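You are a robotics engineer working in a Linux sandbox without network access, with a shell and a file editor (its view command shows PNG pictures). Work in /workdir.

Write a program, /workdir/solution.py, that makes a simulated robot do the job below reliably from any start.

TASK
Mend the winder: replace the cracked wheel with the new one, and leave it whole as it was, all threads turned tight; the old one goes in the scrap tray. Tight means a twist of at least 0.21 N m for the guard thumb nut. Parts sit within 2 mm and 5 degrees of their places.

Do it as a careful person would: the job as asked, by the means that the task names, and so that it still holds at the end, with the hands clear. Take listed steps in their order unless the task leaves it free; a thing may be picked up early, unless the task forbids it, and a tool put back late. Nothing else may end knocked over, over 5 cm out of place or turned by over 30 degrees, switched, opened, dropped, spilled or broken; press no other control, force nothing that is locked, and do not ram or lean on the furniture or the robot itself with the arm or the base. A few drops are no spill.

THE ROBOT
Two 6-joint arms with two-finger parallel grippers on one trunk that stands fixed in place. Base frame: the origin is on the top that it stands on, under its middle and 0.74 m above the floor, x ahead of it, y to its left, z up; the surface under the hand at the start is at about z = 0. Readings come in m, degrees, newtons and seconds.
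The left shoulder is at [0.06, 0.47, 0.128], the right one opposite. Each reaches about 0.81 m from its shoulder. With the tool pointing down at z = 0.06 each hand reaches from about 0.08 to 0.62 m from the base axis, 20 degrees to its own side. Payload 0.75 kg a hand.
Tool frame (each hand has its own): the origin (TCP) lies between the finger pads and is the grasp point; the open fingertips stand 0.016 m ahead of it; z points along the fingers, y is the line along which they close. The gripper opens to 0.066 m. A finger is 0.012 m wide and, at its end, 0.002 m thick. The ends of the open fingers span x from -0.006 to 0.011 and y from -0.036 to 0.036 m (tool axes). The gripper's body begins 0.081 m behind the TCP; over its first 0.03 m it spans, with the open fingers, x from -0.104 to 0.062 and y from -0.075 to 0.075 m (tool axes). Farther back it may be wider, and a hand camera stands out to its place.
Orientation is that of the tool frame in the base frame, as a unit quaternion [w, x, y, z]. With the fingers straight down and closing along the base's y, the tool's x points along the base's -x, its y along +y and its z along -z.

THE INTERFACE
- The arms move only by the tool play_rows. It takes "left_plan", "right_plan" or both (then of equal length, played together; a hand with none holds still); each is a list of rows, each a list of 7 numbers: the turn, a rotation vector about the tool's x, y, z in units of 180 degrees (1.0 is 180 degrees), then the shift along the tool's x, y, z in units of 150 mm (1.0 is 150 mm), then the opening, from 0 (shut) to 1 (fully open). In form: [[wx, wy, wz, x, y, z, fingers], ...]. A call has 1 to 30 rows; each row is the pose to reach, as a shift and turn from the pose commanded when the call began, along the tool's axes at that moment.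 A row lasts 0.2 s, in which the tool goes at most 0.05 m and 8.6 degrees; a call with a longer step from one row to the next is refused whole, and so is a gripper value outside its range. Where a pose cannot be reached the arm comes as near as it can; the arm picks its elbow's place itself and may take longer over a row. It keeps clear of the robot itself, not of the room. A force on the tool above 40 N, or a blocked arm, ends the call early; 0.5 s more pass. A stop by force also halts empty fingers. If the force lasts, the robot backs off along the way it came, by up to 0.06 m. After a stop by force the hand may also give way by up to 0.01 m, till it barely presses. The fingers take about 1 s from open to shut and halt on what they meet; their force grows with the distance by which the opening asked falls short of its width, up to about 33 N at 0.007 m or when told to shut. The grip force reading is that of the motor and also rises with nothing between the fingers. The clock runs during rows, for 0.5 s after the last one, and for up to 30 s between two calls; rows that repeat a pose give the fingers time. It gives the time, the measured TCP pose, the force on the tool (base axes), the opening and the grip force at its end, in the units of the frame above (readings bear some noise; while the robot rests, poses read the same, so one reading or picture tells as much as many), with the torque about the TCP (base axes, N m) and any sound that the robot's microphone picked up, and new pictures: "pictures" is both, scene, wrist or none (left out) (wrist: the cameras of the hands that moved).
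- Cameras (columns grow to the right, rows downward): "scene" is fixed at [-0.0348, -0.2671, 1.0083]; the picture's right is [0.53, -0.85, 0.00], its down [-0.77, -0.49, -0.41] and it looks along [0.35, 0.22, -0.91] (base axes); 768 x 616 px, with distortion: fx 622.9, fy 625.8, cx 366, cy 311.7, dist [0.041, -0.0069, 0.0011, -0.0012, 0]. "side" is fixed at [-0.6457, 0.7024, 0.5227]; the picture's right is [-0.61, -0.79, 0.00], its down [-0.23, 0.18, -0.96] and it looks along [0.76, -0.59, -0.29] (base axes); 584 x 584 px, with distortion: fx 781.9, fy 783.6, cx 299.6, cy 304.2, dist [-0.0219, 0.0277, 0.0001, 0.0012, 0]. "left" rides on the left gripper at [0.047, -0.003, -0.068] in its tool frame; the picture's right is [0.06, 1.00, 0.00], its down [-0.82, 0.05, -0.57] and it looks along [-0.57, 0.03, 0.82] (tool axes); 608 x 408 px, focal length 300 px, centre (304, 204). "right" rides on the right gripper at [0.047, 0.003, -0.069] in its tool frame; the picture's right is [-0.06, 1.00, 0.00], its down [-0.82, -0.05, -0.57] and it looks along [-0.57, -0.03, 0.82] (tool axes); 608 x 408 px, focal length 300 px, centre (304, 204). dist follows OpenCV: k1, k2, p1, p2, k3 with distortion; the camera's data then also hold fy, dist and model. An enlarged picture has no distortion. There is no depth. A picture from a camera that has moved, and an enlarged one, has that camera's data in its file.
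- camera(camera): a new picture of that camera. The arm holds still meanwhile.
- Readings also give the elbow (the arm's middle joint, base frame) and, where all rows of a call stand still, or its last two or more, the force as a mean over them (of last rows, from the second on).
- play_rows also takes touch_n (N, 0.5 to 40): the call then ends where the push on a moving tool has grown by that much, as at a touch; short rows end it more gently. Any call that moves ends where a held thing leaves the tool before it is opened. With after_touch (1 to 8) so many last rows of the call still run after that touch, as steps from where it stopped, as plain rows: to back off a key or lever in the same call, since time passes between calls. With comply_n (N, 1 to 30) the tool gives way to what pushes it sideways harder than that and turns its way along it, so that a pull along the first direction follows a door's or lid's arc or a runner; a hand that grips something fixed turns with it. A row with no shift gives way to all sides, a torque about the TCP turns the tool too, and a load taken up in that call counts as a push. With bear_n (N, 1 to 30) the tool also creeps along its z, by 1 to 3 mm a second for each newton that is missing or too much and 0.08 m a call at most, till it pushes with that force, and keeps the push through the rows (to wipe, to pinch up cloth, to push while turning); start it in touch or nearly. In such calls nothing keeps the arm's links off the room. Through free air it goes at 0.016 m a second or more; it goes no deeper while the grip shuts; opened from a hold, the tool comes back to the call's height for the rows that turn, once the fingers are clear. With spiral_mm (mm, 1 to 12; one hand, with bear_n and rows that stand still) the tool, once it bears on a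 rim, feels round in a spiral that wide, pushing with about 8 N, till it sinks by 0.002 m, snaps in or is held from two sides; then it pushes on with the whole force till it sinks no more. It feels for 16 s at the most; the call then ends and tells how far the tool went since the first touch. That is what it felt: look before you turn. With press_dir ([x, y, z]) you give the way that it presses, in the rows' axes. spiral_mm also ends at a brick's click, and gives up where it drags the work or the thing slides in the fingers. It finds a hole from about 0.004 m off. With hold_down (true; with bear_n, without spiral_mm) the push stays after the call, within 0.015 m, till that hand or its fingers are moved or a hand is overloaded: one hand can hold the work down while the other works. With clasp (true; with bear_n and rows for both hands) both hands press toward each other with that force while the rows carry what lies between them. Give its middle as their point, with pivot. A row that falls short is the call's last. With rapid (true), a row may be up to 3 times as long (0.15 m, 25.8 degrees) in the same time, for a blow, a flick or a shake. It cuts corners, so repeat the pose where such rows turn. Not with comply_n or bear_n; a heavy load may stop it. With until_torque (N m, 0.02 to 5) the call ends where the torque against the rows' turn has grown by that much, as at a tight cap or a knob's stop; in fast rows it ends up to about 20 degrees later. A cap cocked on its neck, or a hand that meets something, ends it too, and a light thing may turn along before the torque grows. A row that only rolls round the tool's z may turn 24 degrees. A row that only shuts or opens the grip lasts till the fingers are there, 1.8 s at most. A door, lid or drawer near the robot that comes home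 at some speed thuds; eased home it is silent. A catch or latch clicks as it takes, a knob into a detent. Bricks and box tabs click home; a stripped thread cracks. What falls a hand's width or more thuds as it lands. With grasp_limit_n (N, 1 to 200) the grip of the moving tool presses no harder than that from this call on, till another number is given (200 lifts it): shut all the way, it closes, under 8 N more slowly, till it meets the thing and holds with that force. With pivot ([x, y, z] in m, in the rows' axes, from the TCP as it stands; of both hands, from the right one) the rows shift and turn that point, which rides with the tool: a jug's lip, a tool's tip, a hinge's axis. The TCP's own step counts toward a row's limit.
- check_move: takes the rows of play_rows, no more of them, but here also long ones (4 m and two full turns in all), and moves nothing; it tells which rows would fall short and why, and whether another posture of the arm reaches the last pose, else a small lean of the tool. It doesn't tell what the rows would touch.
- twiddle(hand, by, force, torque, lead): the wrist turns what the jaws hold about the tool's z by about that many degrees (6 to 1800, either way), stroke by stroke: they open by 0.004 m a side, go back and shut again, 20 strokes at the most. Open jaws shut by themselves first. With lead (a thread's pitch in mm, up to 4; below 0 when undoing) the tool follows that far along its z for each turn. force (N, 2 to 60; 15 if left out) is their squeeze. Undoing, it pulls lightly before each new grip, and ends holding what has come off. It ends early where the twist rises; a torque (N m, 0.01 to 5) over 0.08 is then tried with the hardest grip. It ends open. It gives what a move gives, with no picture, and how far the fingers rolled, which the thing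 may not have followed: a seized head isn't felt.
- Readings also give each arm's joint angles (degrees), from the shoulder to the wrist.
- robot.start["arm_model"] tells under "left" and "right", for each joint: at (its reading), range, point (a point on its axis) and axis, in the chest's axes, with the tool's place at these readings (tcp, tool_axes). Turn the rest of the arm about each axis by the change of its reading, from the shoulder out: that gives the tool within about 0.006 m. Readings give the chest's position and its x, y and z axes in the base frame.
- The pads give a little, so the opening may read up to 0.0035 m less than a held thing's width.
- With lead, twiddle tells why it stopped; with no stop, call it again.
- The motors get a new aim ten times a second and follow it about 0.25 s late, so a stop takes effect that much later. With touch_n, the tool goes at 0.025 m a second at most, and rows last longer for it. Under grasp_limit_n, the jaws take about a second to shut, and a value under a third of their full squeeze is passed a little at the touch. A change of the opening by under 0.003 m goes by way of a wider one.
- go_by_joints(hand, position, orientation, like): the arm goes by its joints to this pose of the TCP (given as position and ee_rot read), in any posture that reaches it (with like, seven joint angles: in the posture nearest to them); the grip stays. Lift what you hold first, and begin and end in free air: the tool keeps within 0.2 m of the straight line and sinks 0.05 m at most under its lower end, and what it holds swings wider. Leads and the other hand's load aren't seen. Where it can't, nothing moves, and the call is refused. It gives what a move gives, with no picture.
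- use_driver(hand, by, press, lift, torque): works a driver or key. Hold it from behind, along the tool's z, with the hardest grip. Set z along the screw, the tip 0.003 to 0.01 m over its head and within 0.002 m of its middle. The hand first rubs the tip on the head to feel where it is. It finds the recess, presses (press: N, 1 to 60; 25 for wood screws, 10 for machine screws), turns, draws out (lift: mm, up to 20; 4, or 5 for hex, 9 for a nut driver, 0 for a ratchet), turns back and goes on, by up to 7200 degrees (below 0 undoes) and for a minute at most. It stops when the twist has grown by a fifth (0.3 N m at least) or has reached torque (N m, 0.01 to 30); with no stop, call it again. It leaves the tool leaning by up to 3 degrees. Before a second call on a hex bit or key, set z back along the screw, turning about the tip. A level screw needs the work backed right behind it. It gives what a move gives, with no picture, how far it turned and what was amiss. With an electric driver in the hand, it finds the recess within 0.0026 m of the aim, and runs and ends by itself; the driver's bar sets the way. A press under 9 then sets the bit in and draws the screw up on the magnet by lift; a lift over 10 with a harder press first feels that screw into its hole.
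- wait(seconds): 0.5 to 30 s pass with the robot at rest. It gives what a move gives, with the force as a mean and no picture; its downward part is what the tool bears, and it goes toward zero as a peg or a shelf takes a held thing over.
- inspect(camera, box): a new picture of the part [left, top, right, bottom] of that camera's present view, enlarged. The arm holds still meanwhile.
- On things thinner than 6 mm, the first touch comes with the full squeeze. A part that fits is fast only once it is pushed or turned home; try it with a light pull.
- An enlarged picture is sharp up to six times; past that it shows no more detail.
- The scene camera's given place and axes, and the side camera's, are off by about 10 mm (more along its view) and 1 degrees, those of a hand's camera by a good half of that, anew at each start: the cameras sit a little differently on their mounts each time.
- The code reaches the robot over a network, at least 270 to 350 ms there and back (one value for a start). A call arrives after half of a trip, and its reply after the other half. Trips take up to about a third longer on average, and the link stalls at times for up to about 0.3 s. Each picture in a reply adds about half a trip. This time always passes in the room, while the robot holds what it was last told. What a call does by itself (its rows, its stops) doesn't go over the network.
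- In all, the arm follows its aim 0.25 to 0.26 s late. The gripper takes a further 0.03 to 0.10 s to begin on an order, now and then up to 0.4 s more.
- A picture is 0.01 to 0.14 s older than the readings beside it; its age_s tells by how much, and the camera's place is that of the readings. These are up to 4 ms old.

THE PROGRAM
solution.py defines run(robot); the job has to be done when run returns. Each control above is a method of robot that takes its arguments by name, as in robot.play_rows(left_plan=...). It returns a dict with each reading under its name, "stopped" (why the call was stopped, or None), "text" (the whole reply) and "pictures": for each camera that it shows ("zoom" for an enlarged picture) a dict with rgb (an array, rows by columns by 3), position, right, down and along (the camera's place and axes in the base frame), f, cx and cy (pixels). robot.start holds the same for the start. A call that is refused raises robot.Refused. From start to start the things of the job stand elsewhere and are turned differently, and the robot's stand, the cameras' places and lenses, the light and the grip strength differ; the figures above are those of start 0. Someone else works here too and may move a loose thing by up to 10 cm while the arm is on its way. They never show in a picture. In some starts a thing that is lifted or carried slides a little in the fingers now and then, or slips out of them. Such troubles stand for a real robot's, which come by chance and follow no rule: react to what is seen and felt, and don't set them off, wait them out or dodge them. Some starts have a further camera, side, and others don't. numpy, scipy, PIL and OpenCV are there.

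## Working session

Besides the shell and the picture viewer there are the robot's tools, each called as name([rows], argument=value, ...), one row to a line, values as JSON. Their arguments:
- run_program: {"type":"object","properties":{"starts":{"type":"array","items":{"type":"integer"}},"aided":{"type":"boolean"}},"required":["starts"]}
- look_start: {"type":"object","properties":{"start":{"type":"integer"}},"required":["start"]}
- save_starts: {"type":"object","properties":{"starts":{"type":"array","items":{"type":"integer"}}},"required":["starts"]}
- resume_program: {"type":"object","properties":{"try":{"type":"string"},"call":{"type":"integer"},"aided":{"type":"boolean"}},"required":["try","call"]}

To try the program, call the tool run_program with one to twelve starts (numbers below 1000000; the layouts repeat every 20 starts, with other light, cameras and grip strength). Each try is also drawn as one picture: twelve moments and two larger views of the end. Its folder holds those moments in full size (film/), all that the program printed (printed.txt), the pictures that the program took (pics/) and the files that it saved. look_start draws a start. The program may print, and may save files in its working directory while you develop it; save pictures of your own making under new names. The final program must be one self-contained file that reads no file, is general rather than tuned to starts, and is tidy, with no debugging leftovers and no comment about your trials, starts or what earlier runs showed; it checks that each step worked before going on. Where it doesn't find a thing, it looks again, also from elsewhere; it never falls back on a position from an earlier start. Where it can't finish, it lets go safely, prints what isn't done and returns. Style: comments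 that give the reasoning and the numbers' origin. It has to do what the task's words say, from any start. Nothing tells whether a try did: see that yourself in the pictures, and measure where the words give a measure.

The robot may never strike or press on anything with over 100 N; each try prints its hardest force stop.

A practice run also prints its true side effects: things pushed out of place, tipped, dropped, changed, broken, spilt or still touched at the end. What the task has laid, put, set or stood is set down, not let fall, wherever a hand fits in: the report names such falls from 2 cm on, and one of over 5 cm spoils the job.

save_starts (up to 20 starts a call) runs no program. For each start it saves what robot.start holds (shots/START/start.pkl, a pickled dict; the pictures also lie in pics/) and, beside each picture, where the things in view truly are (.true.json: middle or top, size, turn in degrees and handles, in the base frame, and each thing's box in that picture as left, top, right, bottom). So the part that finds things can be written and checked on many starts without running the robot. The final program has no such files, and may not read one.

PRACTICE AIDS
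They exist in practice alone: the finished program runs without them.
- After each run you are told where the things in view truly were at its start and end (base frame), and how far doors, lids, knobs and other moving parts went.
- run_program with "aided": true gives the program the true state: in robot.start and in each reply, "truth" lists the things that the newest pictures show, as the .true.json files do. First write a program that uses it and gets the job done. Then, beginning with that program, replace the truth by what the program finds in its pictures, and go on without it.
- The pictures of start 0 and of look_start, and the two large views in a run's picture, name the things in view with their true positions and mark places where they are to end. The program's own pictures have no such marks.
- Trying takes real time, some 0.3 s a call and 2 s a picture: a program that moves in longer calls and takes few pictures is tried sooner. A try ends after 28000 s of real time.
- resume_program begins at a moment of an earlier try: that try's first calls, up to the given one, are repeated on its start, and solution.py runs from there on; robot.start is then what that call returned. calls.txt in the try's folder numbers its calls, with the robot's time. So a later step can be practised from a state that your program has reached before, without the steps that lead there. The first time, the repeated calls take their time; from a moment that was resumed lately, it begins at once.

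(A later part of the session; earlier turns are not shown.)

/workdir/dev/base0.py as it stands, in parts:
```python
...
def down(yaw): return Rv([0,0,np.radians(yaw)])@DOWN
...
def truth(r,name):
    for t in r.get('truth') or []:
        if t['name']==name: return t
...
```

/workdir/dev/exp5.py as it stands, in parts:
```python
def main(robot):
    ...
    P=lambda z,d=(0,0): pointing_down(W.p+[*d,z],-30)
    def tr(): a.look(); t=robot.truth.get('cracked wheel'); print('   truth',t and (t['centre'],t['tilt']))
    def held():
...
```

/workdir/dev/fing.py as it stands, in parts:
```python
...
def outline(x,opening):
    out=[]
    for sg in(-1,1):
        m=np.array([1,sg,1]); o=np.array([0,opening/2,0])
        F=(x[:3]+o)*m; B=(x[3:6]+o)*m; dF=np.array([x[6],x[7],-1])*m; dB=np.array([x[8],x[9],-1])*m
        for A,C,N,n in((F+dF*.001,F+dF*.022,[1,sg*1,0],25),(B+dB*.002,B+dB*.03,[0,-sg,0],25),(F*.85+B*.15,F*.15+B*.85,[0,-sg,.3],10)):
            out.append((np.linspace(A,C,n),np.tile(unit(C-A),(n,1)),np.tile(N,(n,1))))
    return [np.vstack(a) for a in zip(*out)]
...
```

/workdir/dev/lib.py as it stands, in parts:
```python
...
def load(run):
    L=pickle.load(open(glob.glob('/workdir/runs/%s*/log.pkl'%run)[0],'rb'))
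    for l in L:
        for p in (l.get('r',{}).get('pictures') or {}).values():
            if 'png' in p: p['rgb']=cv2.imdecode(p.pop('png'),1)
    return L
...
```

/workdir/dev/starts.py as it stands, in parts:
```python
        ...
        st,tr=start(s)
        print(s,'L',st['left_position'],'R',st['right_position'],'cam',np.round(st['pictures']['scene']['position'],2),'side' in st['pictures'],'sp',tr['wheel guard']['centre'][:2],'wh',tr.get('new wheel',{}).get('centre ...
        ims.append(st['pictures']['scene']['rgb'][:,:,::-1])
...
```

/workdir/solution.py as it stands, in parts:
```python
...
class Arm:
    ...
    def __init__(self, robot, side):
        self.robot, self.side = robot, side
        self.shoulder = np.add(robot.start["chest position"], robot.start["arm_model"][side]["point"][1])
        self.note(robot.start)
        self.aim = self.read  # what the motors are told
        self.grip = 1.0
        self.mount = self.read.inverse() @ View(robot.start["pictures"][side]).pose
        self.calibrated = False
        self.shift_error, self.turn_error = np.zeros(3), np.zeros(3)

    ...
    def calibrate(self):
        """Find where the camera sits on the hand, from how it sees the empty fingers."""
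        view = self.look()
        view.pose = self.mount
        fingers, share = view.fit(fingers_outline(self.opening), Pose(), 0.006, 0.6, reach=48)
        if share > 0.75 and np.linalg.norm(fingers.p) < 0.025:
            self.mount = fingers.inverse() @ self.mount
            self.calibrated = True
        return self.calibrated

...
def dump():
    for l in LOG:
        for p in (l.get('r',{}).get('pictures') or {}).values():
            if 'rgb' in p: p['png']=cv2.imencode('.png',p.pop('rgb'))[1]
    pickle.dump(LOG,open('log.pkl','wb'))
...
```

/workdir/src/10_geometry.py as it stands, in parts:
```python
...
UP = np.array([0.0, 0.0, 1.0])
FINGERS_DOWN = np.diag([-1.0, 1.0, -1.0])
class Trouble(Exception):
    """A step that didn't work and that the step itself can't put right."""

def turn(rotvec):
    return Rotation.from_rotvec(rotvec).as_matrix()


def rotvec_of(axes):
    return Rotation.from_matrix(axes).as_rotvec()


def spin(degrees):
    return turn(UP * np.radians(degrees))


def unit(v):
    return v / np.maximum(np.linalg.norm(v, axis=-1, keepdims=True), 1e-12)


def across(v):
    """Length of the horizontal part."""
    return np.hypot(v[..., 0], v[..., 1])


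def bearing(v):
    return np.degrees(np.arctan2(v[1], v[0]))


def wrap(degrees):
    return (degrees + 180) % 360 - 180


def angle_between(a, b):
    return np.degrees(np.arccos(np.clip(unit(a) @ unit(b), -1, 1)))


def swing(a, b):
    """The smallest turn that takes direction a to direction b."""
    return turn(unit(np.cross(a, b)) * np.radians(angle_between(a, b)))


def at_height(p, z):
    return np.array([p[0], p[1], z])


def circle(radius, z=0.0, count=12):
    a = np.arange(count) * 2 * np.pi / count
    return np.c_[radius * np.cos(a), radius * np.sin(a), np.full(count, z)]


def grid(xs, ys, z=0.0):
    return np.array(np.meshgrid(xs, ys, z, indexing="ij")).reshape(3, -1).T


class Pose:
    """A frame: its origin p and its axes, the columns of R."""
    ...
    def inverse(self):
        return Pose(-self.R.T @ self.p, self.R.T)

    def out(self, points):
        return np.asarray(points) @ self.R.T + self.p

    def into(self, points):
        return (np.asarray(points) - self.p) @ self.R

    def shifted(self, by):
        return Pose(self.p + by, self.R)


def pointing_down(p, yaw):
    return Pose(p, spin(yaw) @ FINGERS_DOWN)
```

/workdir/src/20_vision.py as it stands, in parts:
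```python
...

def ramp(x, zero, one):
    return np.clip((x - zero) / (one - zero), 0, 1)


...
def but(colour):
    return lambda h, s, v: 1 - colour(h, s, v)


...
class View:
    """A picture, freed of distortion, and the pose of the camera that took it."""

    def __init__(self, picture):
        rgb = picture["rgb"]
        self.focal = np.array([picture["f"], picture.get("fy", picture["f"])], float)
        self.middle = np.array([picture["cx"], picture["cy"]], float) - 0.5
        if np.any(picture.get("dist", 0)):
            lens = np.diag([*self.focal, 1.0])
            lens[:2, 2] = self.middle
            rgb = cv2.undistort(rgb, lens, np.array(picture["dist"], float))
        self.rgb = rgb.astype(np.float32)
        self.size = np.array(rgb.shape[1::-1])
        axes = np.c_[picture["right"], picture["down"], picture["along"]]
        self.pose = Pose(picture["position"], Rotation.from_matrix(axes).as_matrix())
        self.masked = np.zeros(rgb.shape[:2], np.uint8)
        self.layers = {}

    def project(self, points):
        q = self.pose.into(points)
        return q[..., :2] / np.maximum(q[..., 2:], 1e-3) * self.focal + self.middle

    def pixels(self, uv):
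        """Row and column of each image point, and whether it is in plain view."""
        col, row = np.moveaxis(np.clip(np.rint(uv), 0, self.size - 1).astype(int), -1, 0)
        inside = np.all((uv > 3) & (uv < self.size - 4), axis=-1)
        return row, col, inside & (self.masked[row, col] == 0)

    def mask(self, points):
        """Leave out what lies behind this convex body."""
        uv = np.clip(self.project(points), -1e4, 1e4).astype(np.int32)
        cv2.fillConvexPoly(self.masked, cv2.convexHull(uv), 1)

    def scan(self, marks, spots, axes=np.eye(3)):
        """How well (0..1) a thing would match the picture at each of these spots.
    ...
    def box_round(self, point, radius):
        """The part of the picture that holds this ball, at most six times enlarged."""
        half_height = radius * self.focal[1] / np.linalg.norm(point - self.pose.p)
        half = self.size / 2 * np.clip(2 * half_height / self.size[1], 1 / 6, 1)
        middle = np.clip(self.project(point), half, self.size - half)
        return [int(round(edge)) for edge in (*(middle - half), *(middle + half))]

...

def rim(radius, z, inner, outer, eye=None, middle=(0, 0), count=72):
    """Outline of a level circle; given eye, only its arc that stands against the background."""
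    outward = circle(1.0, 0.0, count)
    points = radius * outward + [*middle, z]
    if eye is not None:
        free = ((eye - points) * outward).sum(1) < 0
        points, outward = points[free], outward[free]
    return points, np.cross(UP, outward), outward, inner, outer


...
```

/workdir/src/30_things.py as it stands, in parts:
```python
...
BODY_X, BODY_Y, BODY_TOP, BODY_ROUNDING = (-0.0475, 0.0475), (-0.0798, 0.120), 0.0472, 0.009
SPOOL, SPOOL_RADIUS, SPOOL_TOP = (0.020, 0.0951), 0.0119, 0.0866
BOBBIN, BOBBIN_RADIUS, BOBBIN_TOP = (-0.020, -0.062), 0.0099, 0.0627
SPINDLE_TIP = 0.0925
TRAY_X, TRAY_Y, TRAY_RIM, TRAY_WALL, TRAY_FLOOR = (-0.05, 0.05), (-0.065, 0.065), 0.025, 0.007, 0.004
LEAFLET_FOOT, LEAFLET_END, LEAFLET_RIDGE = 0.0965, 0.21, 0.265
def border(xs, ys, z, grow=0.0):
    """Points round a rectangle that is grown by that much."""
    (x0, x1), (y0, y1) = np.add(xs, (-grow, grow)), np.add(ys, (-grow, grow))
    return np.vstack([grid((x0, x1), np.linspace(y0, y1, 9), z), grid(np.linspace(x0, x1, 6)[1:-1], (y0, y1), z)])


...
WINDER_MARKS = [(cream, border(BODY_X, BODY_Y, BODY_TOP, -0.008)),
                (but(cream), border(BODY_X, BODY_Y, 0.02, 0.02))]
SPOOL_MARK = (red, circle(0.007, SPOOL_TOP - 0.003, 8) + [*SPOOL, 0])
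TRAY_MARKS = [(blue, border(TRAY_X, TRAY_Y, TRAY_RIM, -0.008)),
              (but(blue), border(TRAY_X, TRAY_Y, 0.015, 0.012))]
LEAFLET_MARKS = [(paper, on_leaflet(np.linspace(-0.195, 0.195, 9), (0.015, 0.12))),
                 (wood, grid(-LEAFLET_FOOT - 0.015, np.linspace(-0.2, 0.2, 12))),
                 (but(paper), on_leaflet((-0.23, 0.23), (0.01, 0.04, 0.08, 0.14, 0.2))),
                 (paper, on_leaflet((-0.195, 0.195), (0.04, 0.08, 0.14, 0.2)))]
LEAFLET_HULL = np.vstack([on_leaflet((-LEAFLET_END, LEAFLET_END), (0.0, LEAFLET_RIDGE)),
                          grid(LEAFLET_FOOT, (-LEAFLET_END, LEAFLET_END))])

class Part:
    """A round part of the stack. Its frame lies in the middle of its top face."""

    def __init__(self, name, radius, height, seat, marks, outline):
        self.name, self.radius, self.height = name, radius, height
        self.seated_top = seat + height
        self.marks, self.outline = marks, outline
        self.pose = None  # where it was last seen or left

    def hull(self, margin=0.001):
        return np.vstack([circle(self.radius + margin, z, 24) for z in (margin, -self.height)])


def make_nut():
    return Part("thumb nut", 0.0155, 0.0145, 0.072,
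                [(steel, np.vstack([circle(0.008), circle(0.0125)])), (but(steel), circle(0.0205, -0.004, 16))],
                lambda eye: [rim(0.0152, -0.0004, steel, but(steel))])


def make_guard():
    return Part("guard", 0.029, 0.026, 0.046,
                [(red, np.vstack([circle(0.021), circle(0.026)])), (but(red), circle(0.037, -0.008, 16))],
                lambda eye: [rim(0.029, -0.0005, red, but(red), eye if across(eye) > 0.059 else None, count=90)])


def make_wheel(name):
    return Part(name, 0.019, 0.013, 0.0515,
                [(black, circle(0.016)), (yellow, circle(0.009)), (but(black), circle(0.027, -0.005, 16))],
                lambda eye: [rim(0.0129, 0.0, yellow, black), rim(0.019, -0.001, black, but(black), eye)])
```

View /workdir/view/m.jpg

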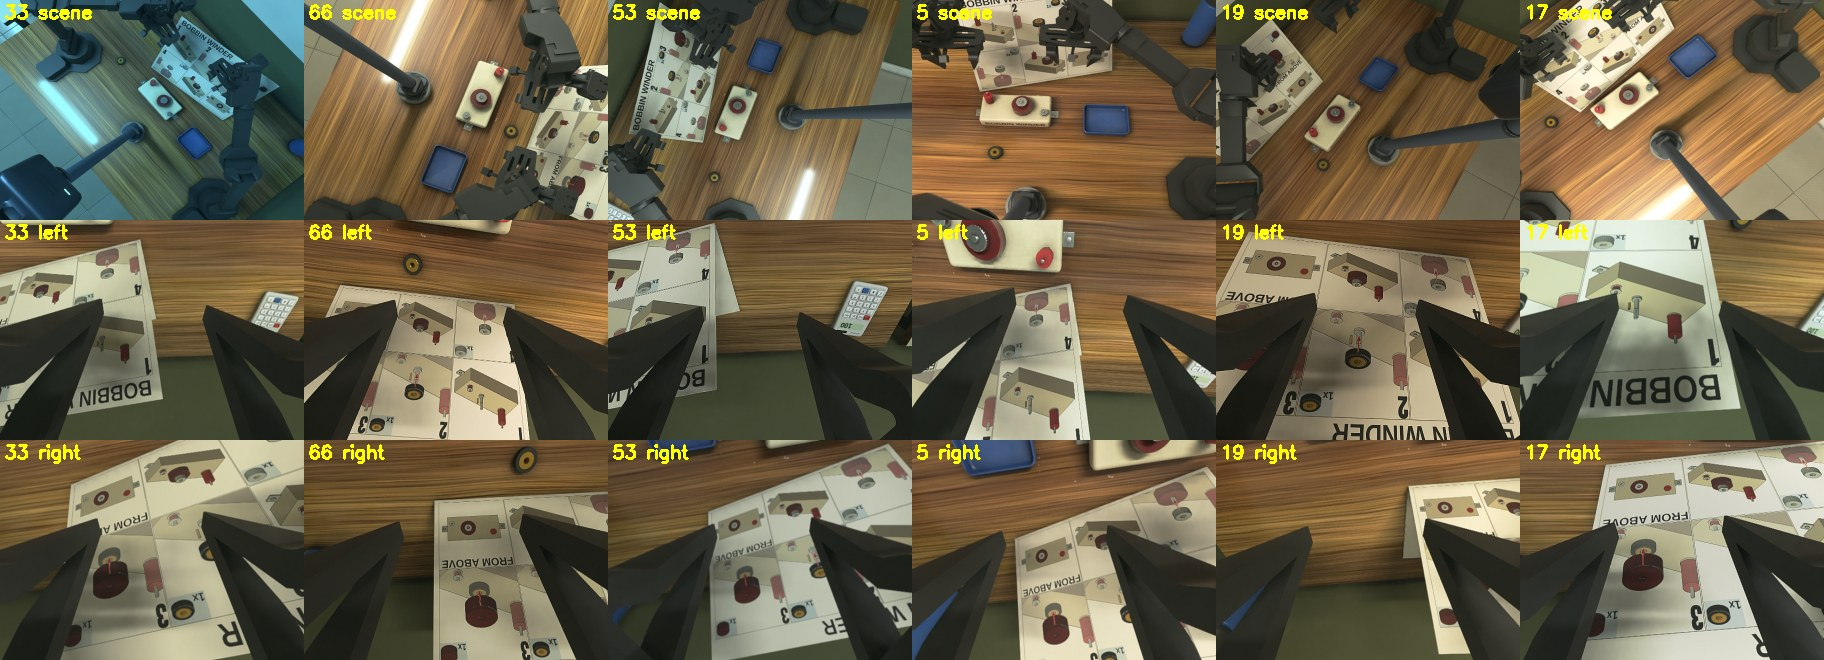

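```bash
cd /workdir; python3 - <<'E'
s=open('src/20_vision.py').read()
s=s.replace('''    def __init__(self, picture):
        rgb = picture["rgb"]''','''    def __init__(self, picture, gains=1.0):
        rgb = picture["rgb"]''').replace("self.rgb = rgb.astype(np.float32)","self.rgb = (rgb * gains).astype(np.float32)")
s=s.replace('''def rim(radius''','''class Camera:
    def __init__(self, robot, name):
        self.robot, self.name, self.gains = robot, name, 1.0

    def look(self, box=None):
        """A new picture; box enlarges a part of it."""
        if box is None:
            return View(self.robot.camera(camera=self.name)["pictures"][self.name], self.gains)
        return View(self.robot.inspect(camera=self.name, box=box)["pictures"]["zoom"], self.gains)

    def balance(self, view, bench_points):
        """Undo a strong colour cast, judged by points that mostly show the bench."""
        row, col, seen = view.pixels(view.project(bench_points))
        if seen.sum() > 50:
            cast = np.log(np.median(view.rgb[row, col][seen], 0) / WOOD_RGB + 1e-3)
            if np.ptp(cast) > 0.3:  # grain and sheen account for up to 0.15
                self.gains = self.gains * np.exp(cast.mean() - cast)


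def rim(radius''',1)
s=s.replace('''

def ramp(x''','''
WOOD_RGB = np.array([120, 90, 58])


def ramp(x''',1)
open('src/20_vision.py','w').write(s)

s=open('src/30_things.py').read()
s=s[:s.index("class Part:")]+'''class Part:
    """A round part of the stack. Its frame lies in the middle of its top face."""

    def __init__(self, name, radius, height, bore, seated_top, bite, marks, outline):
        self.name, self.radius, self.height, self.seated_top = name, radius, height, seated_top
        self.bore = bore  # how far the bore reaches down from the top face
        self.grasped = Pose((0, 0, bite), FINGERS_DOWN)  # its place in the tool frame, as aimed for
        self.opening = min(2 * radius + 0.016, FULL_OPENING)
        self.marks, self.outline = marks, outline
        self.pose = None  # where it was last seen or left; None while in a hand or out of sight

    def hull(self, margin=0.001):
        return np.vstack([circle(self.radius + margin, z, 24) for z in (margin, -self.height)])


def make_nut():
    return Part("thumb nut", 0.0150, 0.0145, 0.0145, 0.0865, 0.0055,
                [(steel, np.vstack([circle(0.008), circle(0.012)])), (but(steel), circle(0.0205, -0.004, 16))],
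                lambda eye: [rim(0.0152, -0.0004, steel, but(steel))])


def make_guard():
    return Part("guard", 0.029, 0.026, 0.003, 0.072, 0.002,
                [(red, np.vstack([circle(0.021), circle(0.026)])), (but(red), circle(0.037, -0.008, 16))],
                lambda eye: [rim(0.029, -0.0005, red, but(red), eye if across(eye) > 0.059 else None, count=90)])


def make_wheel(name, tyre):
    return Part(name, 0.019, 0.013, 0.013, 0.0645, 0.0065,
                [(yellow, circle(0.009)), (tyre, circle(0.016)), (but(tyre), circle(0.027, -0.005, 16))],
                lambda eye: [rim(0.0129, 0.0, yellow, tyre), rim(0.019, -0.001, tyre, but(tyre), eye)])
'''
s=s.replace("SPINDLE_TIP = 0.0925\n","SPINDLE_TIP, PITCH, THREAD_TRAVEL = 0.0925, 0.00125, 0.0075\n")
open('src/30_things.py','w').write(s)

s=open('src/10_geometry.py').read()
s=s.replace('''

def turn(rotvec)''','''

class Slipped(Trouble):
    """The held part has left the fingers."""


def turn(rotvec)''',1)
s=s.replace('''def pointing_down(p, yaw):''','''def upright(R):
    """These tool axes, swung till the fingers point straight down."""
    return swing(R[:, 2], -UP) @ R


def pointing_down(p, yaw):''')
open('src/10_geometry.py','w').write(s)
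E
cat > src/40_arm.py <<'E'

# ---------------------------------------------------------------- an arm

FULL_OPENING = 0.066
WRIST = 0.200     # behind the TCP; this and the next from robot.start["arm_model"]
STRETCH = 0.606   # shoulder to wrist with a straight elbow
ROLL_LIMIT = 155  # the last joint stops at 175 degrees either way


def finger_edges(opening, side):
    """Tip corner and upward direction of a finger's front and back edge, in the tool frame."""
    flip, gap = np.array([1, side, 1]), np.array([0, opening / 2, 0])
    return ((gap + [0.0080, 0.0003, 0.0172]) * flip, flip * [0.160, 0.545, -1],
            (gap + [-0.0019, 0.0, 0.0156]) * flip, flip * [-0.366, 0.105, -1])


def fingers_outline(opening):
    stretches = []
    for side in (-1, 1):
        front, up_front, back, up_back = finger_edges(opening, side)
        for start, end, outward, count in (
                (front + 0.002 * up_front, front + 0.022 * up_front, (1, side, 0), 25),
                (back + 0.002 * up_back, back + 0.030 * up_back, (0, -side, 0), 25),
                (0.85 * front + 0.15 * back, 0.15 * front + 0.85 * back, (0, -side, 0.3), 10)):
            stretches.append((np.linspace(start, end, count), np.tile(unit(end - start), (count, 1)),
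                              np.tile(outward, (count, 1)), black, but(black)))
    return lambda eye: stretches


def finger_hull(opening, side):
    """A finger is a wedge: 12 mm wide at its tip, 56 by 30 mm at its root."""
    return np.vstack([grid((-0.003, 0.009), side * (opening / 2 + np.array([-0.0005, 0.003])), 0.0175),
                      grid((-0.028, 0.028), side * (opening / 2 + np.array([0.004, 0.033])), -0.045)])


def hand_points(opening):
    """Points on the fingers, their rail, the camera, its mount and the wrist, in the tool frame."""
    fingers = [np.linspace(*np.split(finger_hull(opening, side), 2), 8).reshape(-1, 3) for side in (-1, 1)]
    return np.vstack(fingers + [border((-0.02, 0.02), (-0.076, 0.076), -0.068),
                                grid((0.045, 0.065), (-0.012, 0.012), -0.066),
                                grid((-0.06, -0.083, -0.106), (-0.025, 0, 0.025), (-0.081, -0.125)),
                                circle(0.045, -0.14), circle(0.045, -0.2)])


class Arm:
    """One arm. Poses given to and by it are true ones, as far as its camera has shown.

    The motors' readings are off by millimetres and degrees, but by the same
    amount in the same posture. That error is measured against the winder.
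    """

    def __init__(self, robot, side):
        self.robot, self.side, self.camera = robot, side, Camera(robot, side)
        self.shoulder = np.add(robot.start["chest position"], robot.start["arm_model"][side]["point"][1])
        self.load, self.held = None, None  # the part in the fingers, and its pose in the tool frame
        self.note(robot.start)
        self.aim = self.read  # what the motors are told
        self.grip = 1.0
        self.mount = self.read.inverse() @ View(robot.start["pictures"][side]).pose
        self.calibrated = False
        self.shift_error, self.turn_error = np.zeros(3), np.zeros(3)

    def note(self, reply):
        w, x, y, z = reply[self.side + "_ee_rot"]
        self.read = Pose(reply[self.side + "_position"], Rotation.from_quat([x, y, z, w]).as_matrix())
        self.opening = reply[self.side + "_opening"]
        self.moment = reply[self.side + "_moment"][2]

    # -- where the tool is

    def heading(self, p):
        return bearing(p - self.shoulder)

    @property
    def tool(self):
        # The turn error comes from the arm's joints, so it swings round with the arm.
        error = turn(spin(self.heading(self.read.p)) @ self.turn_error)
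        return Pose(self.read.p + self.shift_error, error @ self.read.R)

    def reading_for(self, pose):
        p = pose.p - self.shift_error
        return Pose(p, turn(spin(self.heading(p)) @ self.turn_error).T @ pose.R)

    def correct(self, true):
        """Take this as the tool's true pose at the present readings."""
        self.shift_error = true.p - self.read.p
        self.turn_error = spin(-self.heading(self.read.p)) @ rotvec_of(true.R @ self.read.R.T)

    def roll(self, pose):
        """The last joint's angle."""
        return wrap(bearing(np.cross(pose.R[:, 1], UP)) - self.heading(pose.p))

    def slack(self, pose):
        """By how much the arm could stretch farther than this pose needs."""
        return STRETCH - np.linalg.norm(self.reading_for(pose).out([0, 0, -WRIST]) - self.shoulder)

    def reaches(self, p):
        """Whether the fingers can point straight down there, with the elbow still well bent."""
        return self.slack(pointing_down(p, 0)) > 0.02

    def within_reach(self, pose):
        """The pose, leant toward the shoulder if the wrist would be too far out."""
        reading = self.reading_for(pose)
        back, home = -reading.R[:, 2], self.shoulder - reading.p
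        far = np.linalg.norm(home)
        widest = np.arccos(np.clip((far ** 2 + WRIST ** 2 - (STRETCH - 0.012) ** 2) / (2 * far * WRIST), -1, 1))
        lean = max(np.radians(angle_between(back, home)) - widest, 0)
        return Pose(pose.p, turn(unit(np.cross(back, home)) * lean) @ pose.R)

    # -- its camera

    def look(self, box=None):
        view = self.camera.look(box)
        view.pose = self.tool @ self.mount
        for side in (-1, 1):
            view.mask(self.tool.out(finger_hull(self.opening, side)))
        return view

    def calibrate(self):
        """Find where the camera sits on the hand, from how it sees the empty fingers."""
        view = self.camera.look()
        view.pose = self.mount
        fingers, share = view.fit(fingers_outline(self.opening), Pose(), 0.006, 0.6, reach=48)
        if share > 0.75 and np.linalg.norm(fingers.p) < 0.025:
            self.mount = fingers.inverse() @ self.mount
            self.calibrated = True
        return self.calibrated

    # -- moving

    def play(self, aims, **options):
        """Send the motors through these aims, one a row. Tells whether all rows ran."""
        for first in range(0, len(aims), 30):
            batch = aims[first:first + 30]
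            steps = [self.aim.inverse() @ aim for aim in batch]
            rows = [[*(rotvec_of(s.R) / np.pi).tolist(), *(s.p / 0.15).tolist(), self.grip] for s in steps]
            reply = self.robot.play_rows(**{self.side + "_plan": rows}, **options)
            self.note(reply)
            if not reply["stopped"]:
                self.aim = batch[-1]
            elif "line" in reply["stopped"]:  # after a touch, the aim is level with the tool on the rows' line
                way = unit(batch[-1].p - self.aim.p)
                self.aim = self.aim.shifted(way * ((self.read.p - self.aim.p) @ way))
            else:
                self.aim = self.read
            self.check_load()
            if reply["stopped"]:
                return False
        return True

    def check_load(self):
        if self.load and self.opening < 2 * self.load.radius - 0.008:
            part, self.load = self.load, None
            part.pose = self.tool @ self.held
            raise Slipped(f"the {part.name} slipped out of the fingers")

    def line(self, start, end, step):
        """Poses from start to end; the tool rolls the way that its last joint allows."""
        yaw = (self.heading(end.p) + self.roll(end)) - (self.heading(start.p) + self.roll(start))
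        lean = rotvec_of(spin(-yaw) @ end.R @ start.R.T)
        swept = abs(yaw) + np.degrees(np.linalg.norm(lean))
        count = int(max(np.linalg.norm(end.p - start.p) / step, swept / 7)) + 1
        return [Pose(start.p + k * (end.p - start.p), spin(k * yaw) @ turn(k * lean) @ start.R)
                for k in np.arange(1, count + 1) / count]

    def go(self, *poses, step=0.025, **options):
        aims = [self.aim]
        for pose in poses:
            aims += self.line(aims[-1], self.reading_for(self.within_reach(pose)), step)
        return self.play(aims[1:], **options)

    def shift(self, by, step=0.006, **options):
        return self.play(self.line(self.aim, self.aim.shifted(by), step), **options)

    def nudge(self, pose):
        """Move the aim by what is still missing, which makes up for sag and friction."""
        now = self.tool
        self.play(self.line(self.aim, Pose(self.aim.p + pose.p - now.p, pose.R @ now.R.T @ self.aim.R), 0.006))

    def centre(self, pose, tolerance):
        """Bring the tool over this pose. Its height stays, as reversing that upsets the rest."""
        for _ in range(6):
            if across(self.tool.p - pose.p) < tolerance and angle_between(self.tool.R[:, 2], pose.R[:, 2]) < 1:
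                break
            self.nudge(Pose(at_height(pose.p, self.tool.p[2]), pose.R))

    def lower(self, pose):
        """Go down to this pose in steps, each of which makes up for the sideways error."""
        stuck = 0.0
        while self.tool.p[2] > pose.p[2] + 0.0012 and stuck < 0.03:  # friction alone holds back 0.02 m
            height = self.tool.p[2]
            drop = min(height - pose.p[2], 0.006)
            self.nudge(Pose(at_height(pose.p, height - drop), pose.R))
            stuck = stuck + drop if height - self.tool.p[2] < 0.0005 else 0.0

    def sink(self, height, force):
        """Go straight down till something bears the tool, as is expected at this height.

        Friction can feel like a touch, so an early one counts only if it comes
        again. Tells by how much the tool has stayed above the height.
        """
        for _ in range(6):
            before = self.tool.p[2]
            free = self.shift(-UP * (max(before - height, 0) + 0.016), step=0.004, touch_n=force)
            left = self.tool.p[2] - height
            if left < -0.008 or not free and (left < 0.0015 or before - self.tool.p[2] < 0.001):
                break
        return left

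    def twist(self, degrees, rise=0.0, rest=0, **options):
        """Roll about the fingers' axis, anticlockwise from above, and then stand still for some rows."""
        count = int(abs(degrees) / 23.5) + 1  # a row that only rolls may turn 24 degrees
        aims = [self.aim @ Pose((0, 0, -rise * k), spin(-degrees * k)) for k in np.arange(1, count + 1) / count]
        return self.play(aims + aims[-1:] * rest, **options)

    def open(self, opening):
        if self.load:
            self.load.pose, self.load = self.tool @ self.held, None
        self.grip = opening / FULL_OPENING
        self.play([self.aim])

    def shut_on(self, part):
        """Tells whether the fingers have stopped at the part's width; the pads give 0.0035 m at most."""
        self.open(0.0)
        return -0.005 < self.opening - 2 * part.radius < 0.002
E
cat > src/50_bench.py <<'E'

# ---------------------------------------------------------------- the bench

ROOM = 0.02  # what the hand keeps from things, where it can: it strays by up to 0.01 m


def outside(excess):
    """Distance from a solid, given by how much a point exceeds its bounds along each axis."""
    return np.linalg.norm(np.maximum(excess, 0), axis=-1) + np.minimum(excess.max(-1), 0)


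def from_box(points, xs, ys, top):
    return outside(np.maximum([xs[0], ys[0], -1] - points, points - [xs[1], ys[1], top]))


def from_post(points, middle, radius, top):
    return outside(np.stack([across(points[..., :2] - middle[:2]) - radius, points[..., 2] - top], -1))


def patch(middle, half, step):
    """Bench points in a square."""
    steps = np.arange(-half, half + step / 2, step)
    return grid(steps, steps) + at_height(middle, 0)


def whole_bench(step):
    return grid(np.arange(-0.05, 0.65, step), np.arange(-0.5, 0.5, step))


class Bench:
    """What stands where. The scene camera's picture of the winder fixes the frame for all else."""

    def __init__(self, robot, parts):
        self.camera, self.parts = Camera(robot, "scene"), parts
        self.winder = self.leaflet = self.tray = self.overview = None

    # -- finding things

    def find_leaflet(self, view):
        for guess, score in view.candidates(LEAFLET_MARKS, whole_bench(0.014), range(-60, 61, 5), 1):
            if score > 0.45:
                return view.fit(leaflet_outline, guess, (0.02, 0.02, 0.003), (0.5, 0.5, 4), 16)[0]

    def find_winder(self, view):
        for guess, score in view.candidates([SPOOL_MARK] + WINDER_MARKS, whole_bench(0.005), range(-180, 180, 5)):
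            pose, share = view.fit(winder_outline, guess, (0.01, 0.01, 0.001), (0.3, 0.3, 4), 6)
            if score * share > 0.3:
                return Pose(at_height(pose.p, 0), spin(bearing(pose.R[:, 0])))

    def find_tray(self, view, spots):
        for guess, score in view.candidates(TRAY_MARKS, spots, range(-90, 90, 10), 1):
            pose, share = view.fit(tray_outline, guess, (0.01, 0.01, 0.002), (1, 1, 8), 16)
            if score > 0.7 and share > 0.4:
                return Pose(at_height(pose.p, 0), spin(bearing(pose.R[:, 0])))

    def without_leaflet(self, view):
        """Its drawings look like the parts."""
        if self.leaflet:
            view.mask(self.leaflet.out(LEAFLET_HULL))
        return view

    def find_part(self, look, part, spots):
        """Seek the part by its colours, and confirm its shape and size in an enlarged picture."""
        q = self.winder.into(spots)
        on_body = from_box(q, BODY_X, BODY_Y, 1) < 0
        on_spindle = grid(*self.winder.p[:2], np.arange(part.seated_top, SPINDLE_TIP + part.bore, 0.002))
        spots = np.vstack([spots + UP * (part.height + BODY_TOP * on_body)[:, None], on_spindle])
        view = self.without_leaflet(look())
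        for guess, score in view.candidates(part.marks, spots):
            close = self.without_leaflet(look(view.box_round(guess.p, 2.2 * part.radius)))
            pose, share = close.fit(part.outline, guess, 0.003, 1.5, 24)
            if share > 0.45 and abs(pose.p[2] - guess.p[2]) < 0.008:
                return pose

    def on_spindle(self, part):
        return across(part.pose.p - self.winder.p) < 0.004

    def in_tray(self, part):
        inside = from_box(self.tray.into(part.pose.p), TRAY_X, TRAY_Y, 1) < -part.radius
        return inside and part.pose.p[2] < TRAY_FLOOR + part.height + 0.005

    # -- keeping clear of them

    def distances(self, points, but_part=None):
        """From each solid to the points."""
        w, t, leaf = self.winder.into(points), self.tray.into(points), self.leaflet.into(points)
        tray = from_box(t, TRAY_X, TRAY_Y, 1)
        slope = unit(np.array([LEAFLET_RIDGE, LEAFLET_FOOT]))
        face = (abs(leaf[..., 0]) - LEAFLET_FOOT) * slope[0] + leaf[..., 2] * slope[1]
        solids = [from_box(w, BODY_X, BODY_Y, BODY_TOP),
                  from_box(w, (-0.013, 0.013), np.add(BODY_Y, (-0.022, 0.022)), 0.008),  # its screwed-down lugs
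                  from_post(w, SPOOL, SPOOL_RADIUS, 0.098), from_post(w, BOBBIN, BOBBIN_RADIUS, 0.068),
                  from_post(w, (0, 0), 0.004, SPINDLE_TIP), from_post(w, (0.022, 0), 0.002, 0.062),  # a brass pin
                  outside(np.stack([np.maximum(tray, -tray - TRAY_WALL), t[..., 2] - TRAY_RIM], -1)),
                  outside(np.stack([face, abs(leaf[..., 1]) - LEAFLET_END, leaf[..., 2] - LEAFLET_RIDGE], -1)) - 0.005,
                  from_post(points, (0, 0), 0.045, 0.06), from_post(points, (-0.01, 0), 0.025, 1),  # the robot's trunk
                  from_post(points, (0.06, 0.47), 0.11, 0.05), from_post(points, (0.06, -0.47), 0.11, 0.05)]
        return np.array(solids + [from_post(points, part.pose.p, part.radius, part.pose.p[2])
                                  for part in self.parts if part.pose and part is not but_part])

    def crowding(self, poses, points, but_part=None):
        """For a body in each of these poses: 0 if it has room all round, 1 for each thing it touches."""
        nearest = self.distances(np.array([pose.out(points) for pose in poses]), but_part).min(-1)
        return (np.maximum(1 - nearest / ROOM, 0) ** 2).sum(0)

    def free_spot(self, part, arms, shunned=()):
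        """Bare bench near the spindle that these arms reach, with room for the fingers round the part."""
        spots = patch(self.winder.p, 0.3, 0.01)
        bare = self.overview.scan([(wood, np.vstack([circle(0.015), circle(0.035), circle(0.055)]))], spots)
        room = self.distances(spots + UP * 0.01, part).min(0) - part.radius
        cost = across(spots - self.winder.p) + 3 * np.maximum(0.04 - room, 0) + 0.5 * (1 - bare)
        for best in np.argsort(cost):
            spot = spots[best]
            if (room[best] > 0.02 and all(arm.reaches(spot + UP * 0.09) for arm in arms)
                    and all(across(spot - other) > 0.05 for other in shunned)):
                return spot
        raise Trouble(f"there is no free place for the {part.name}")
E
cat > src/60_job.py <<'E'

# ---------------------------------------------------------------- the job

HOVER = 0.05      # above a grasp: the part is in full view, and the fingers clear the spindle
SIGHT_YAW = -30   # to the winder: the camera sees three of its edges and the spool, and the fingers miss the pin
TIGHT = 0.21      # N m, as asked
TIGHTEN_TO = 0.31  # half as much again, as the torque is only reckoned from the motor's


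class Job:
    def __init__(self, robot):
        self.arms = [Arm(robot, "left"), Arm(robot, "right")]
        self.arm = None  # the one at work
        self.nut, self.guard = make_nut(), make_guard()
        self.old, self.new = make_wheel("cracked wheel", steel), make_wheel("new wheel", black)
        self.bench = Bench(robot, [self.nut, self.guard, self.old, self.new])

    # -- getting about

    def home(self, arm):
        """High over the arm's own side of the bench, out of the scene camera's way."""
        return pointing_down((0.24, 0.43 * np.sign(arm.shoulder[1]), 0.31), 0)

    def over_spindle(self, height):
        return at_height(self.bench.winder.p, height)

    def body(self):
        """Points on the hand and on what it holds."""
        arm = self.arm
        points = hand_points(arm.opening)
        return np.vstack([points, arm.held.out(arm.load.hull(0))]) if arm.load else points

    def travel(self, goal):
        """Go up, across and down, by the shortest way that leaves room."""
        arm, start, body = self.arm, self.arm.tool, self.body()
        aside = unit(np.cross(UP, goal.p - start.p))
        ways = []
        for lift in (0, 0.03, 0.06, 0.1):
            height = max(start.p[2], goal.p[2]) + lift
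            for rise, fall in ((height, height), (start.p[2] + lift, goal.p[2] + lift)):
                up, over = Pose(at_height(start.p, rise), start.R), Pose(at_height(goal.p, fall), goal.R)
                level = arm.line(up, over, 0.015)
                for bow in (0, -0.05, 0.05, -0.12, 0.12):
                    bowed = [pose.shifted(aside * bow * np.sin(np.pi * (k + 1) / len(level)))
                             for k, pose in enumerate(level)]
                    way = arm.line(start, up, 0.015) + bowed + arm.line(over, goal, 0.015)
                    length = np.linalg.norm(np.diff([pose.p for pose in way], axis=0), axis=1).sum()
                    ways.append((length, way))
        best, least = None, np.inf
        for length, way in sorted(ways, key=lambda entry: entry[0]):
            if length < least:
                way = [arm.within_reach(pose) for pose in way]
                cost = length + 0.3 * self.bench.crowding(way, body).sum()
                if cost < least:
                    best, least = way, cost
        if not arm.go(*best):
            raise Trouble("the arm met something on its way")

    def rise(self, height):
        """Straight up, till the TCP is about that high. Going up, it trails its aim by 0.01 m."""
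        arm = self.arm
        for _ in range(3):
            if arm.tool.p[2] < height - 0.006:
                height += 0.0
                arm.go(Pose(at_height(arm.tool.p, height + 0.01), arm.tool.R), step=0.012)

    def park(self):
        if self.arm:
            self.travel(self.home(self.arm))

    def take_over(self, arm):
        """Put this arm to work: it first measures its camera's place and its own errors."""
        if arm is self.arm:
            return
        self.park()
        self.arm = arm
        if not arm.calibrated:
            self.get_bearings()

    def get_bearings(self):
        arm, winder = self.arm, self.bench.winder
        arm.open(0.05)  # the fingers read true once they have moved
        arm.open(FULL_OPENING)
        yaw = bearing(winder.R[:, 0])
        for swung, height in ((0, 0.19), (-40, 0.17), (40, 0.17), (-80, 0.2), (80, 0.2), (0, 0.23)):
            place = winder.out([0, 0.02, height]) - spin(yaw + swung) @ [0.025, 0, 0]
            self.travel(pointing_down(place, yaw + swung))
            spots = patch(winder.p, 0.2, 0.008)
            arm.camera.balance(self.bench.without_leaflet(arm.look()), spots[self.bench.distances(spots).min(0) > 0.02])
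            if arm.calibrated or arm.calibrate():
                view = self.view_of_winder()
                for guess, score in view.candidates(WINDER_MARKS + [SPOOL_MARK], patch(winder.p, 0.07, 0.003), [yaw]):
                    found, share = view.fit(winder_outline, guess, 0.01, 4, 32)
                    if share > 0.55:
                        arm.correct(winder @ found.inverse() @ arm.tool)
                        return
        raise Trouble(f"the {arm.side} hand's camera doesn't make out the winder")

    def view_of_winder(self):
        arm = self.arm
        view = arm.look()
        for part in self.bench.parts:
            pose = arm.tool @ arm.held if part is arm.load else part.pose
            if pose:
                view.mask(pose.out(part.hull()))
        return view

    def sight(self):
        """Measure the tool's true pose anew, against the winder."""
        arm, winder = self.arm, self.bench.winder
        view = self.view_of_winder()
        for doubt, reach in ((1, 12), (3, 32)):
            found, share = view.fit(winder_outline, winder, 0.002 * doubt, doubt, reach)
            if share > 0.55:
                arm.correct(winder @ found.inverse() @ arm.tool)
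                return

    def tool_for(self, part, p, held=None):
        """The tool's best pose for the part at p: to grasp it there or, given how it is held, to put it there."""
        arm, winder = self.arm, self.bench.winder
        at_spindle = across(p - winder.p) < 0.01
        liked = bearing(winder.R[:, 0]) + SIGHT_YAW if at_spindle else arm.heading(p) + arm.roll(arm.tool)
        sight_line = np.linspace(arm.mount.p, [part.radius, 0, 0.005], 12)
        points = np.vstack([hand_points(part.opening), sight_line])
        options = []
        for swung in range(-180, 180, 10):
            tool = Pose(p, spin(liked + swung)) @ (held or part.grasped).inverse()
            if not held:
                tool = arm.within_reach(tool.shifted(UP * 0.02))
                tool = tool.shifted(p - UP * 0.006 - tool.out(part.grasped.p + UP * 0.006))
            crowding = self.bench.crowding([tool.shifted(UP * z) for z in (0, 0.025)], points, part).max()
            askew = 0 if held else 10 * abs(tool.R[2, 1])  # the pads must meet the part square on
            strain = 300 * max(0.01 - arm.slack(tool), 0) + 10 * (abs(arm.roll(tool)) > ROLL_LIMIT - 15)
            options.append((crowding + askew + strain + abs(swung) / (200 if at_spindle else 1000), tool))
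        return min(options, key=lambda option: option[0])[1]

    # -- finding things

    def survey(self):
        """Take both hands out of the scene camera's way, and see what stands where."""
        bench = self.bench
        for arm in self.arms:
            # The hands start just in front of the leaflet's ridge: back off from it first.
            back = arm.tool.p + [-0.06, 0.1 * (self.home(arm).p[1] - arm.tool.p[1]), 0]
            arm.go(Pose(at_height(back, max(back[2], 0.29)), arm.tool.R), self.home(arm))
        bench.camera.balance(bench.camera.look(), patch((0.25, 0), 0.25, 0.01))
        for _ in range(3):
            view = bench.camera.look()
            bench.leaflet = bench.leaflet or bench.find_leaflet(view)
            bench.overview = bench.without_leaflet(view)
            bench.winder = bench.winder or bench.find_winder(view)
            bench.tray = bench.tray or bench.find_tray(view, whole_bench(0.007))
            if bench.leaflet and bench.winder and bench.tray:
                break
        else:
            raise Trouble("the scene camera doesn't show the winder, the tray and the leaflet")
        for part in (self.nut, self.guard, self.old):
            part.pose = Pose(self.over_spindle(part.seated_top))
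        self.new.pose = bench.find_part(bench.camera.look, self.new, whole_bench(0.002))

    def search(self, find):
        """Seek a thing that isn't where it was: find(look, spots) tries one camera."""
        bench = self.bench
        found = find(bench.camera.look, whole_bench(0.002))
        if not found:
            self.park()
            found = find(bench.camera.look, whole_bench(0.002))
        return found

    def search_part(self, part, shunned):
        def find(look, spots):
            for place in shunned:
                spots = spots[across(spots - place) > 0.015]
            return self.bench.find_part(look, part, spots)
        part.pose = None
        part.pose = self.search(find)
        if not part.pose:
            raise Trouble(f"the {part.name} can't be found")

    def see(self, part, within):
        """Look at the part from where the hand is. Tells whether it lies where it was thought to."""
        if self.bench.on_spindle(part):
            self.sight()
        expected = part.pose
        found = self.bench.find_part(self.arm.look, part, patch(expected.p, 0.14, 0.002))
        part.pose = found or expected
        return found and across(found.p - expected.p) < within

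    # -- handling parts

    def working_point(self, p):
        """Where the TCP must be able to point straight down, to work at p."""
        return at_height(p, 0.115 if across(p - self.bench.winder.p) < 0.01 else 0.05)

    def arm_for(self, *places):
        """The arm that reaches all these places best; failing that, the first of them."""
        def rank(arm):
            slacks = [arm.slack(pointing_down(self.working_point(p), 0)) for p in places]
            reaches = all(arm.reaches(self.working_point(p)) for p in places)
            return reaches, (min(slacks) + 0.02 * (arm is self.arm) if reaches else slacks[0])
        return max(self.arms, key=rank)

    def pick(self, part, target):
        """Find the part, wherever it has got to, and lift it with the arm that suits the target."""
        bench, shunned = self.bench, []
        for _ in range(8):
            if not part.pose:
                self.search_part(part, shunned)
            self.take_over(self.arm_for(part.pose.p, target))
            arm, expected = self.arm, part.pose
            arm.open(FULL_OPENING)
            self.travel(self.tool_for(part, part.pose.p).shifted(UP * HOVER))
            if not self.see(part, 0.012):
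                if part.pose is expected:
                    shunned.append(expected.p)
                    part.pose = None
                continue
            arm.open(part.opening)
            if self.close_in(part) and arm.shut_on(part):
                arm.load, arm.held = part, arm.tool.inverse() @ part.pose
                clear = SPINDLE_TIP + 0.012 if bench.on_spindle(part) else part.pose.p[2] + 0.015
                part.pose = None
                self.rise(clear + part.height + arm.held.p[2])
                return
            arm.open(FULL_OPENING)
            self.rise(part.pose.p[2] + HOVER)
        raise Trouble(f"the {part.name} can't be grasped")

    def close_in(self, part):
        """Lower the open fingers round the part, with a look before they pass its top and one at the end."""
        arm = self.arm
        grasp = self.tool_for(part, part.pose.p)
        for above, within in ((0.018, 0.006), (0.0, 0.005)):
            goal = grasp.shifted(UP * above)
            arm.centre(goal, 0.002)
            arm.lower(goal)
            expected = part.pose.p
            if not self.see(part, within):
                return False
            grasp = grasp.shifted(part.pose.p - expected)
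        arm.centre(grasp, 0.0015)
        return arm.tool.p[2] < grasp.p[2] + 0.004

    def measure_load(self):
        """See how the part sits in the fingers, where it may have slid. Tells whether it was made out."""
        arm, part = self.arm, self.arm.load
        view = arm.look(arm.full_view.box_round(arm.held.p, 1.5 * part.radius))
        # Between flat pads it can hardly shift along their closing line, nor tilt except about that line.
        view.pose = arm.mount
        for doubt, reach in ((1, 24), (2.5, 64)):
            held, share = view.fit(part.outline, arm.held, np.array([0.002, 0.001, 0.002]) * doubt,
                                   (1, 2 * doubt, 0.1), reach)
            if share > 0.45:
                arm.held = held
                return True
        return False

    def put_down(self, part, p):
        """Set the held part down with its foot at p. Tells whether it met the ground there and was let go."""
        arm = self.arm
        self.measure_load()
        goal = self.tool_for(part, p + UP * part.height, arm.held)
        self.travel(goal.shifted(UP * 0.035))
        arm.lower(goal.shifted(UP * 0.012))
        landed = abs(arm.sink(goal.p[2], 4)) < 0.007
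        if landed:
            arm.open(part.opening)
        self.rise(goal.p[2] + HOVER)
        return landed

    def set_aside(self, part, arms=None):
        shunned = []
        for _ in range(3):
            shunned.append(self.bench.free_spot(part, arms or [self.arm], shunned))
            if self.put_down(part, shunned[-1]):
                return self.see(part, 0.02)
        raise Trouble(f"the {part.name} can't be set down")

    def scrap(self, part):
        arm, bench = self.arm, self.bench
        for _ in range(4):
            expected = bench.tray.p
            self.travel(self.tool_for(part, expected + UP * 0.02, arm.held).shifted(UP * 0.08))
            bench.tray = (bench.find_tray(self.view_of_winder(), patch(expected, 0.12, 0.005))
                          or self.search(lambda look, spots: bench.find_tray(look(), spots[::11])) or bench.tray)
            if across(bench.tray.p - expected) < 0.015:
                break
        if not self.put_down(part, bench.tray.p + UP * TRAY_FLOOR):
            return False
        bench.tray = bench.find_tray(arm.look(), patch(bench.tray.p, 0.12, 0.005)) or bench.tray
        return self.see(part, 0.02) and bench.in_tray(part)

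    def slip_on(self, part, top):
        """Put the held part over the spindle and down, till its top face is at that height."""
        arm, R = self.arm, None
        self.measure_load()
        over = self.over_spindle(SPINDLE_TIP + part.height + 0.018)
        self.travel(self.tool_for(part, over, arm.held))
        for above in (0.012, 0.005):
            self.sight()
            self.measure_load()
            entry = self.tool_for(part, self.over_spindle(SPINDLE_TIP + part.bore + above), arm.held)
            arm.centre(entry, 0.003)
            arm.lower(entry)
        arm.centre(entry, 0.0006)
        left = arm.sink(entry.p[2] - (SPINDLE_TIP + part.bore + above - top), 8)
        if left > 0.004:
            self.rise(over[2] + arm.held.p[2])
            return False
        arm.open(part.opening)
        return True

    def fit_on(self, part):
        if not self.slip_on(part, part.seated_top):
            return False
        self.rise(part.seated_top + HOVER)
        return self.is_seated(part)

    def is_seated(self, part):
        return (self.see(part, 0.004) and self.bench.on_spindle(part)
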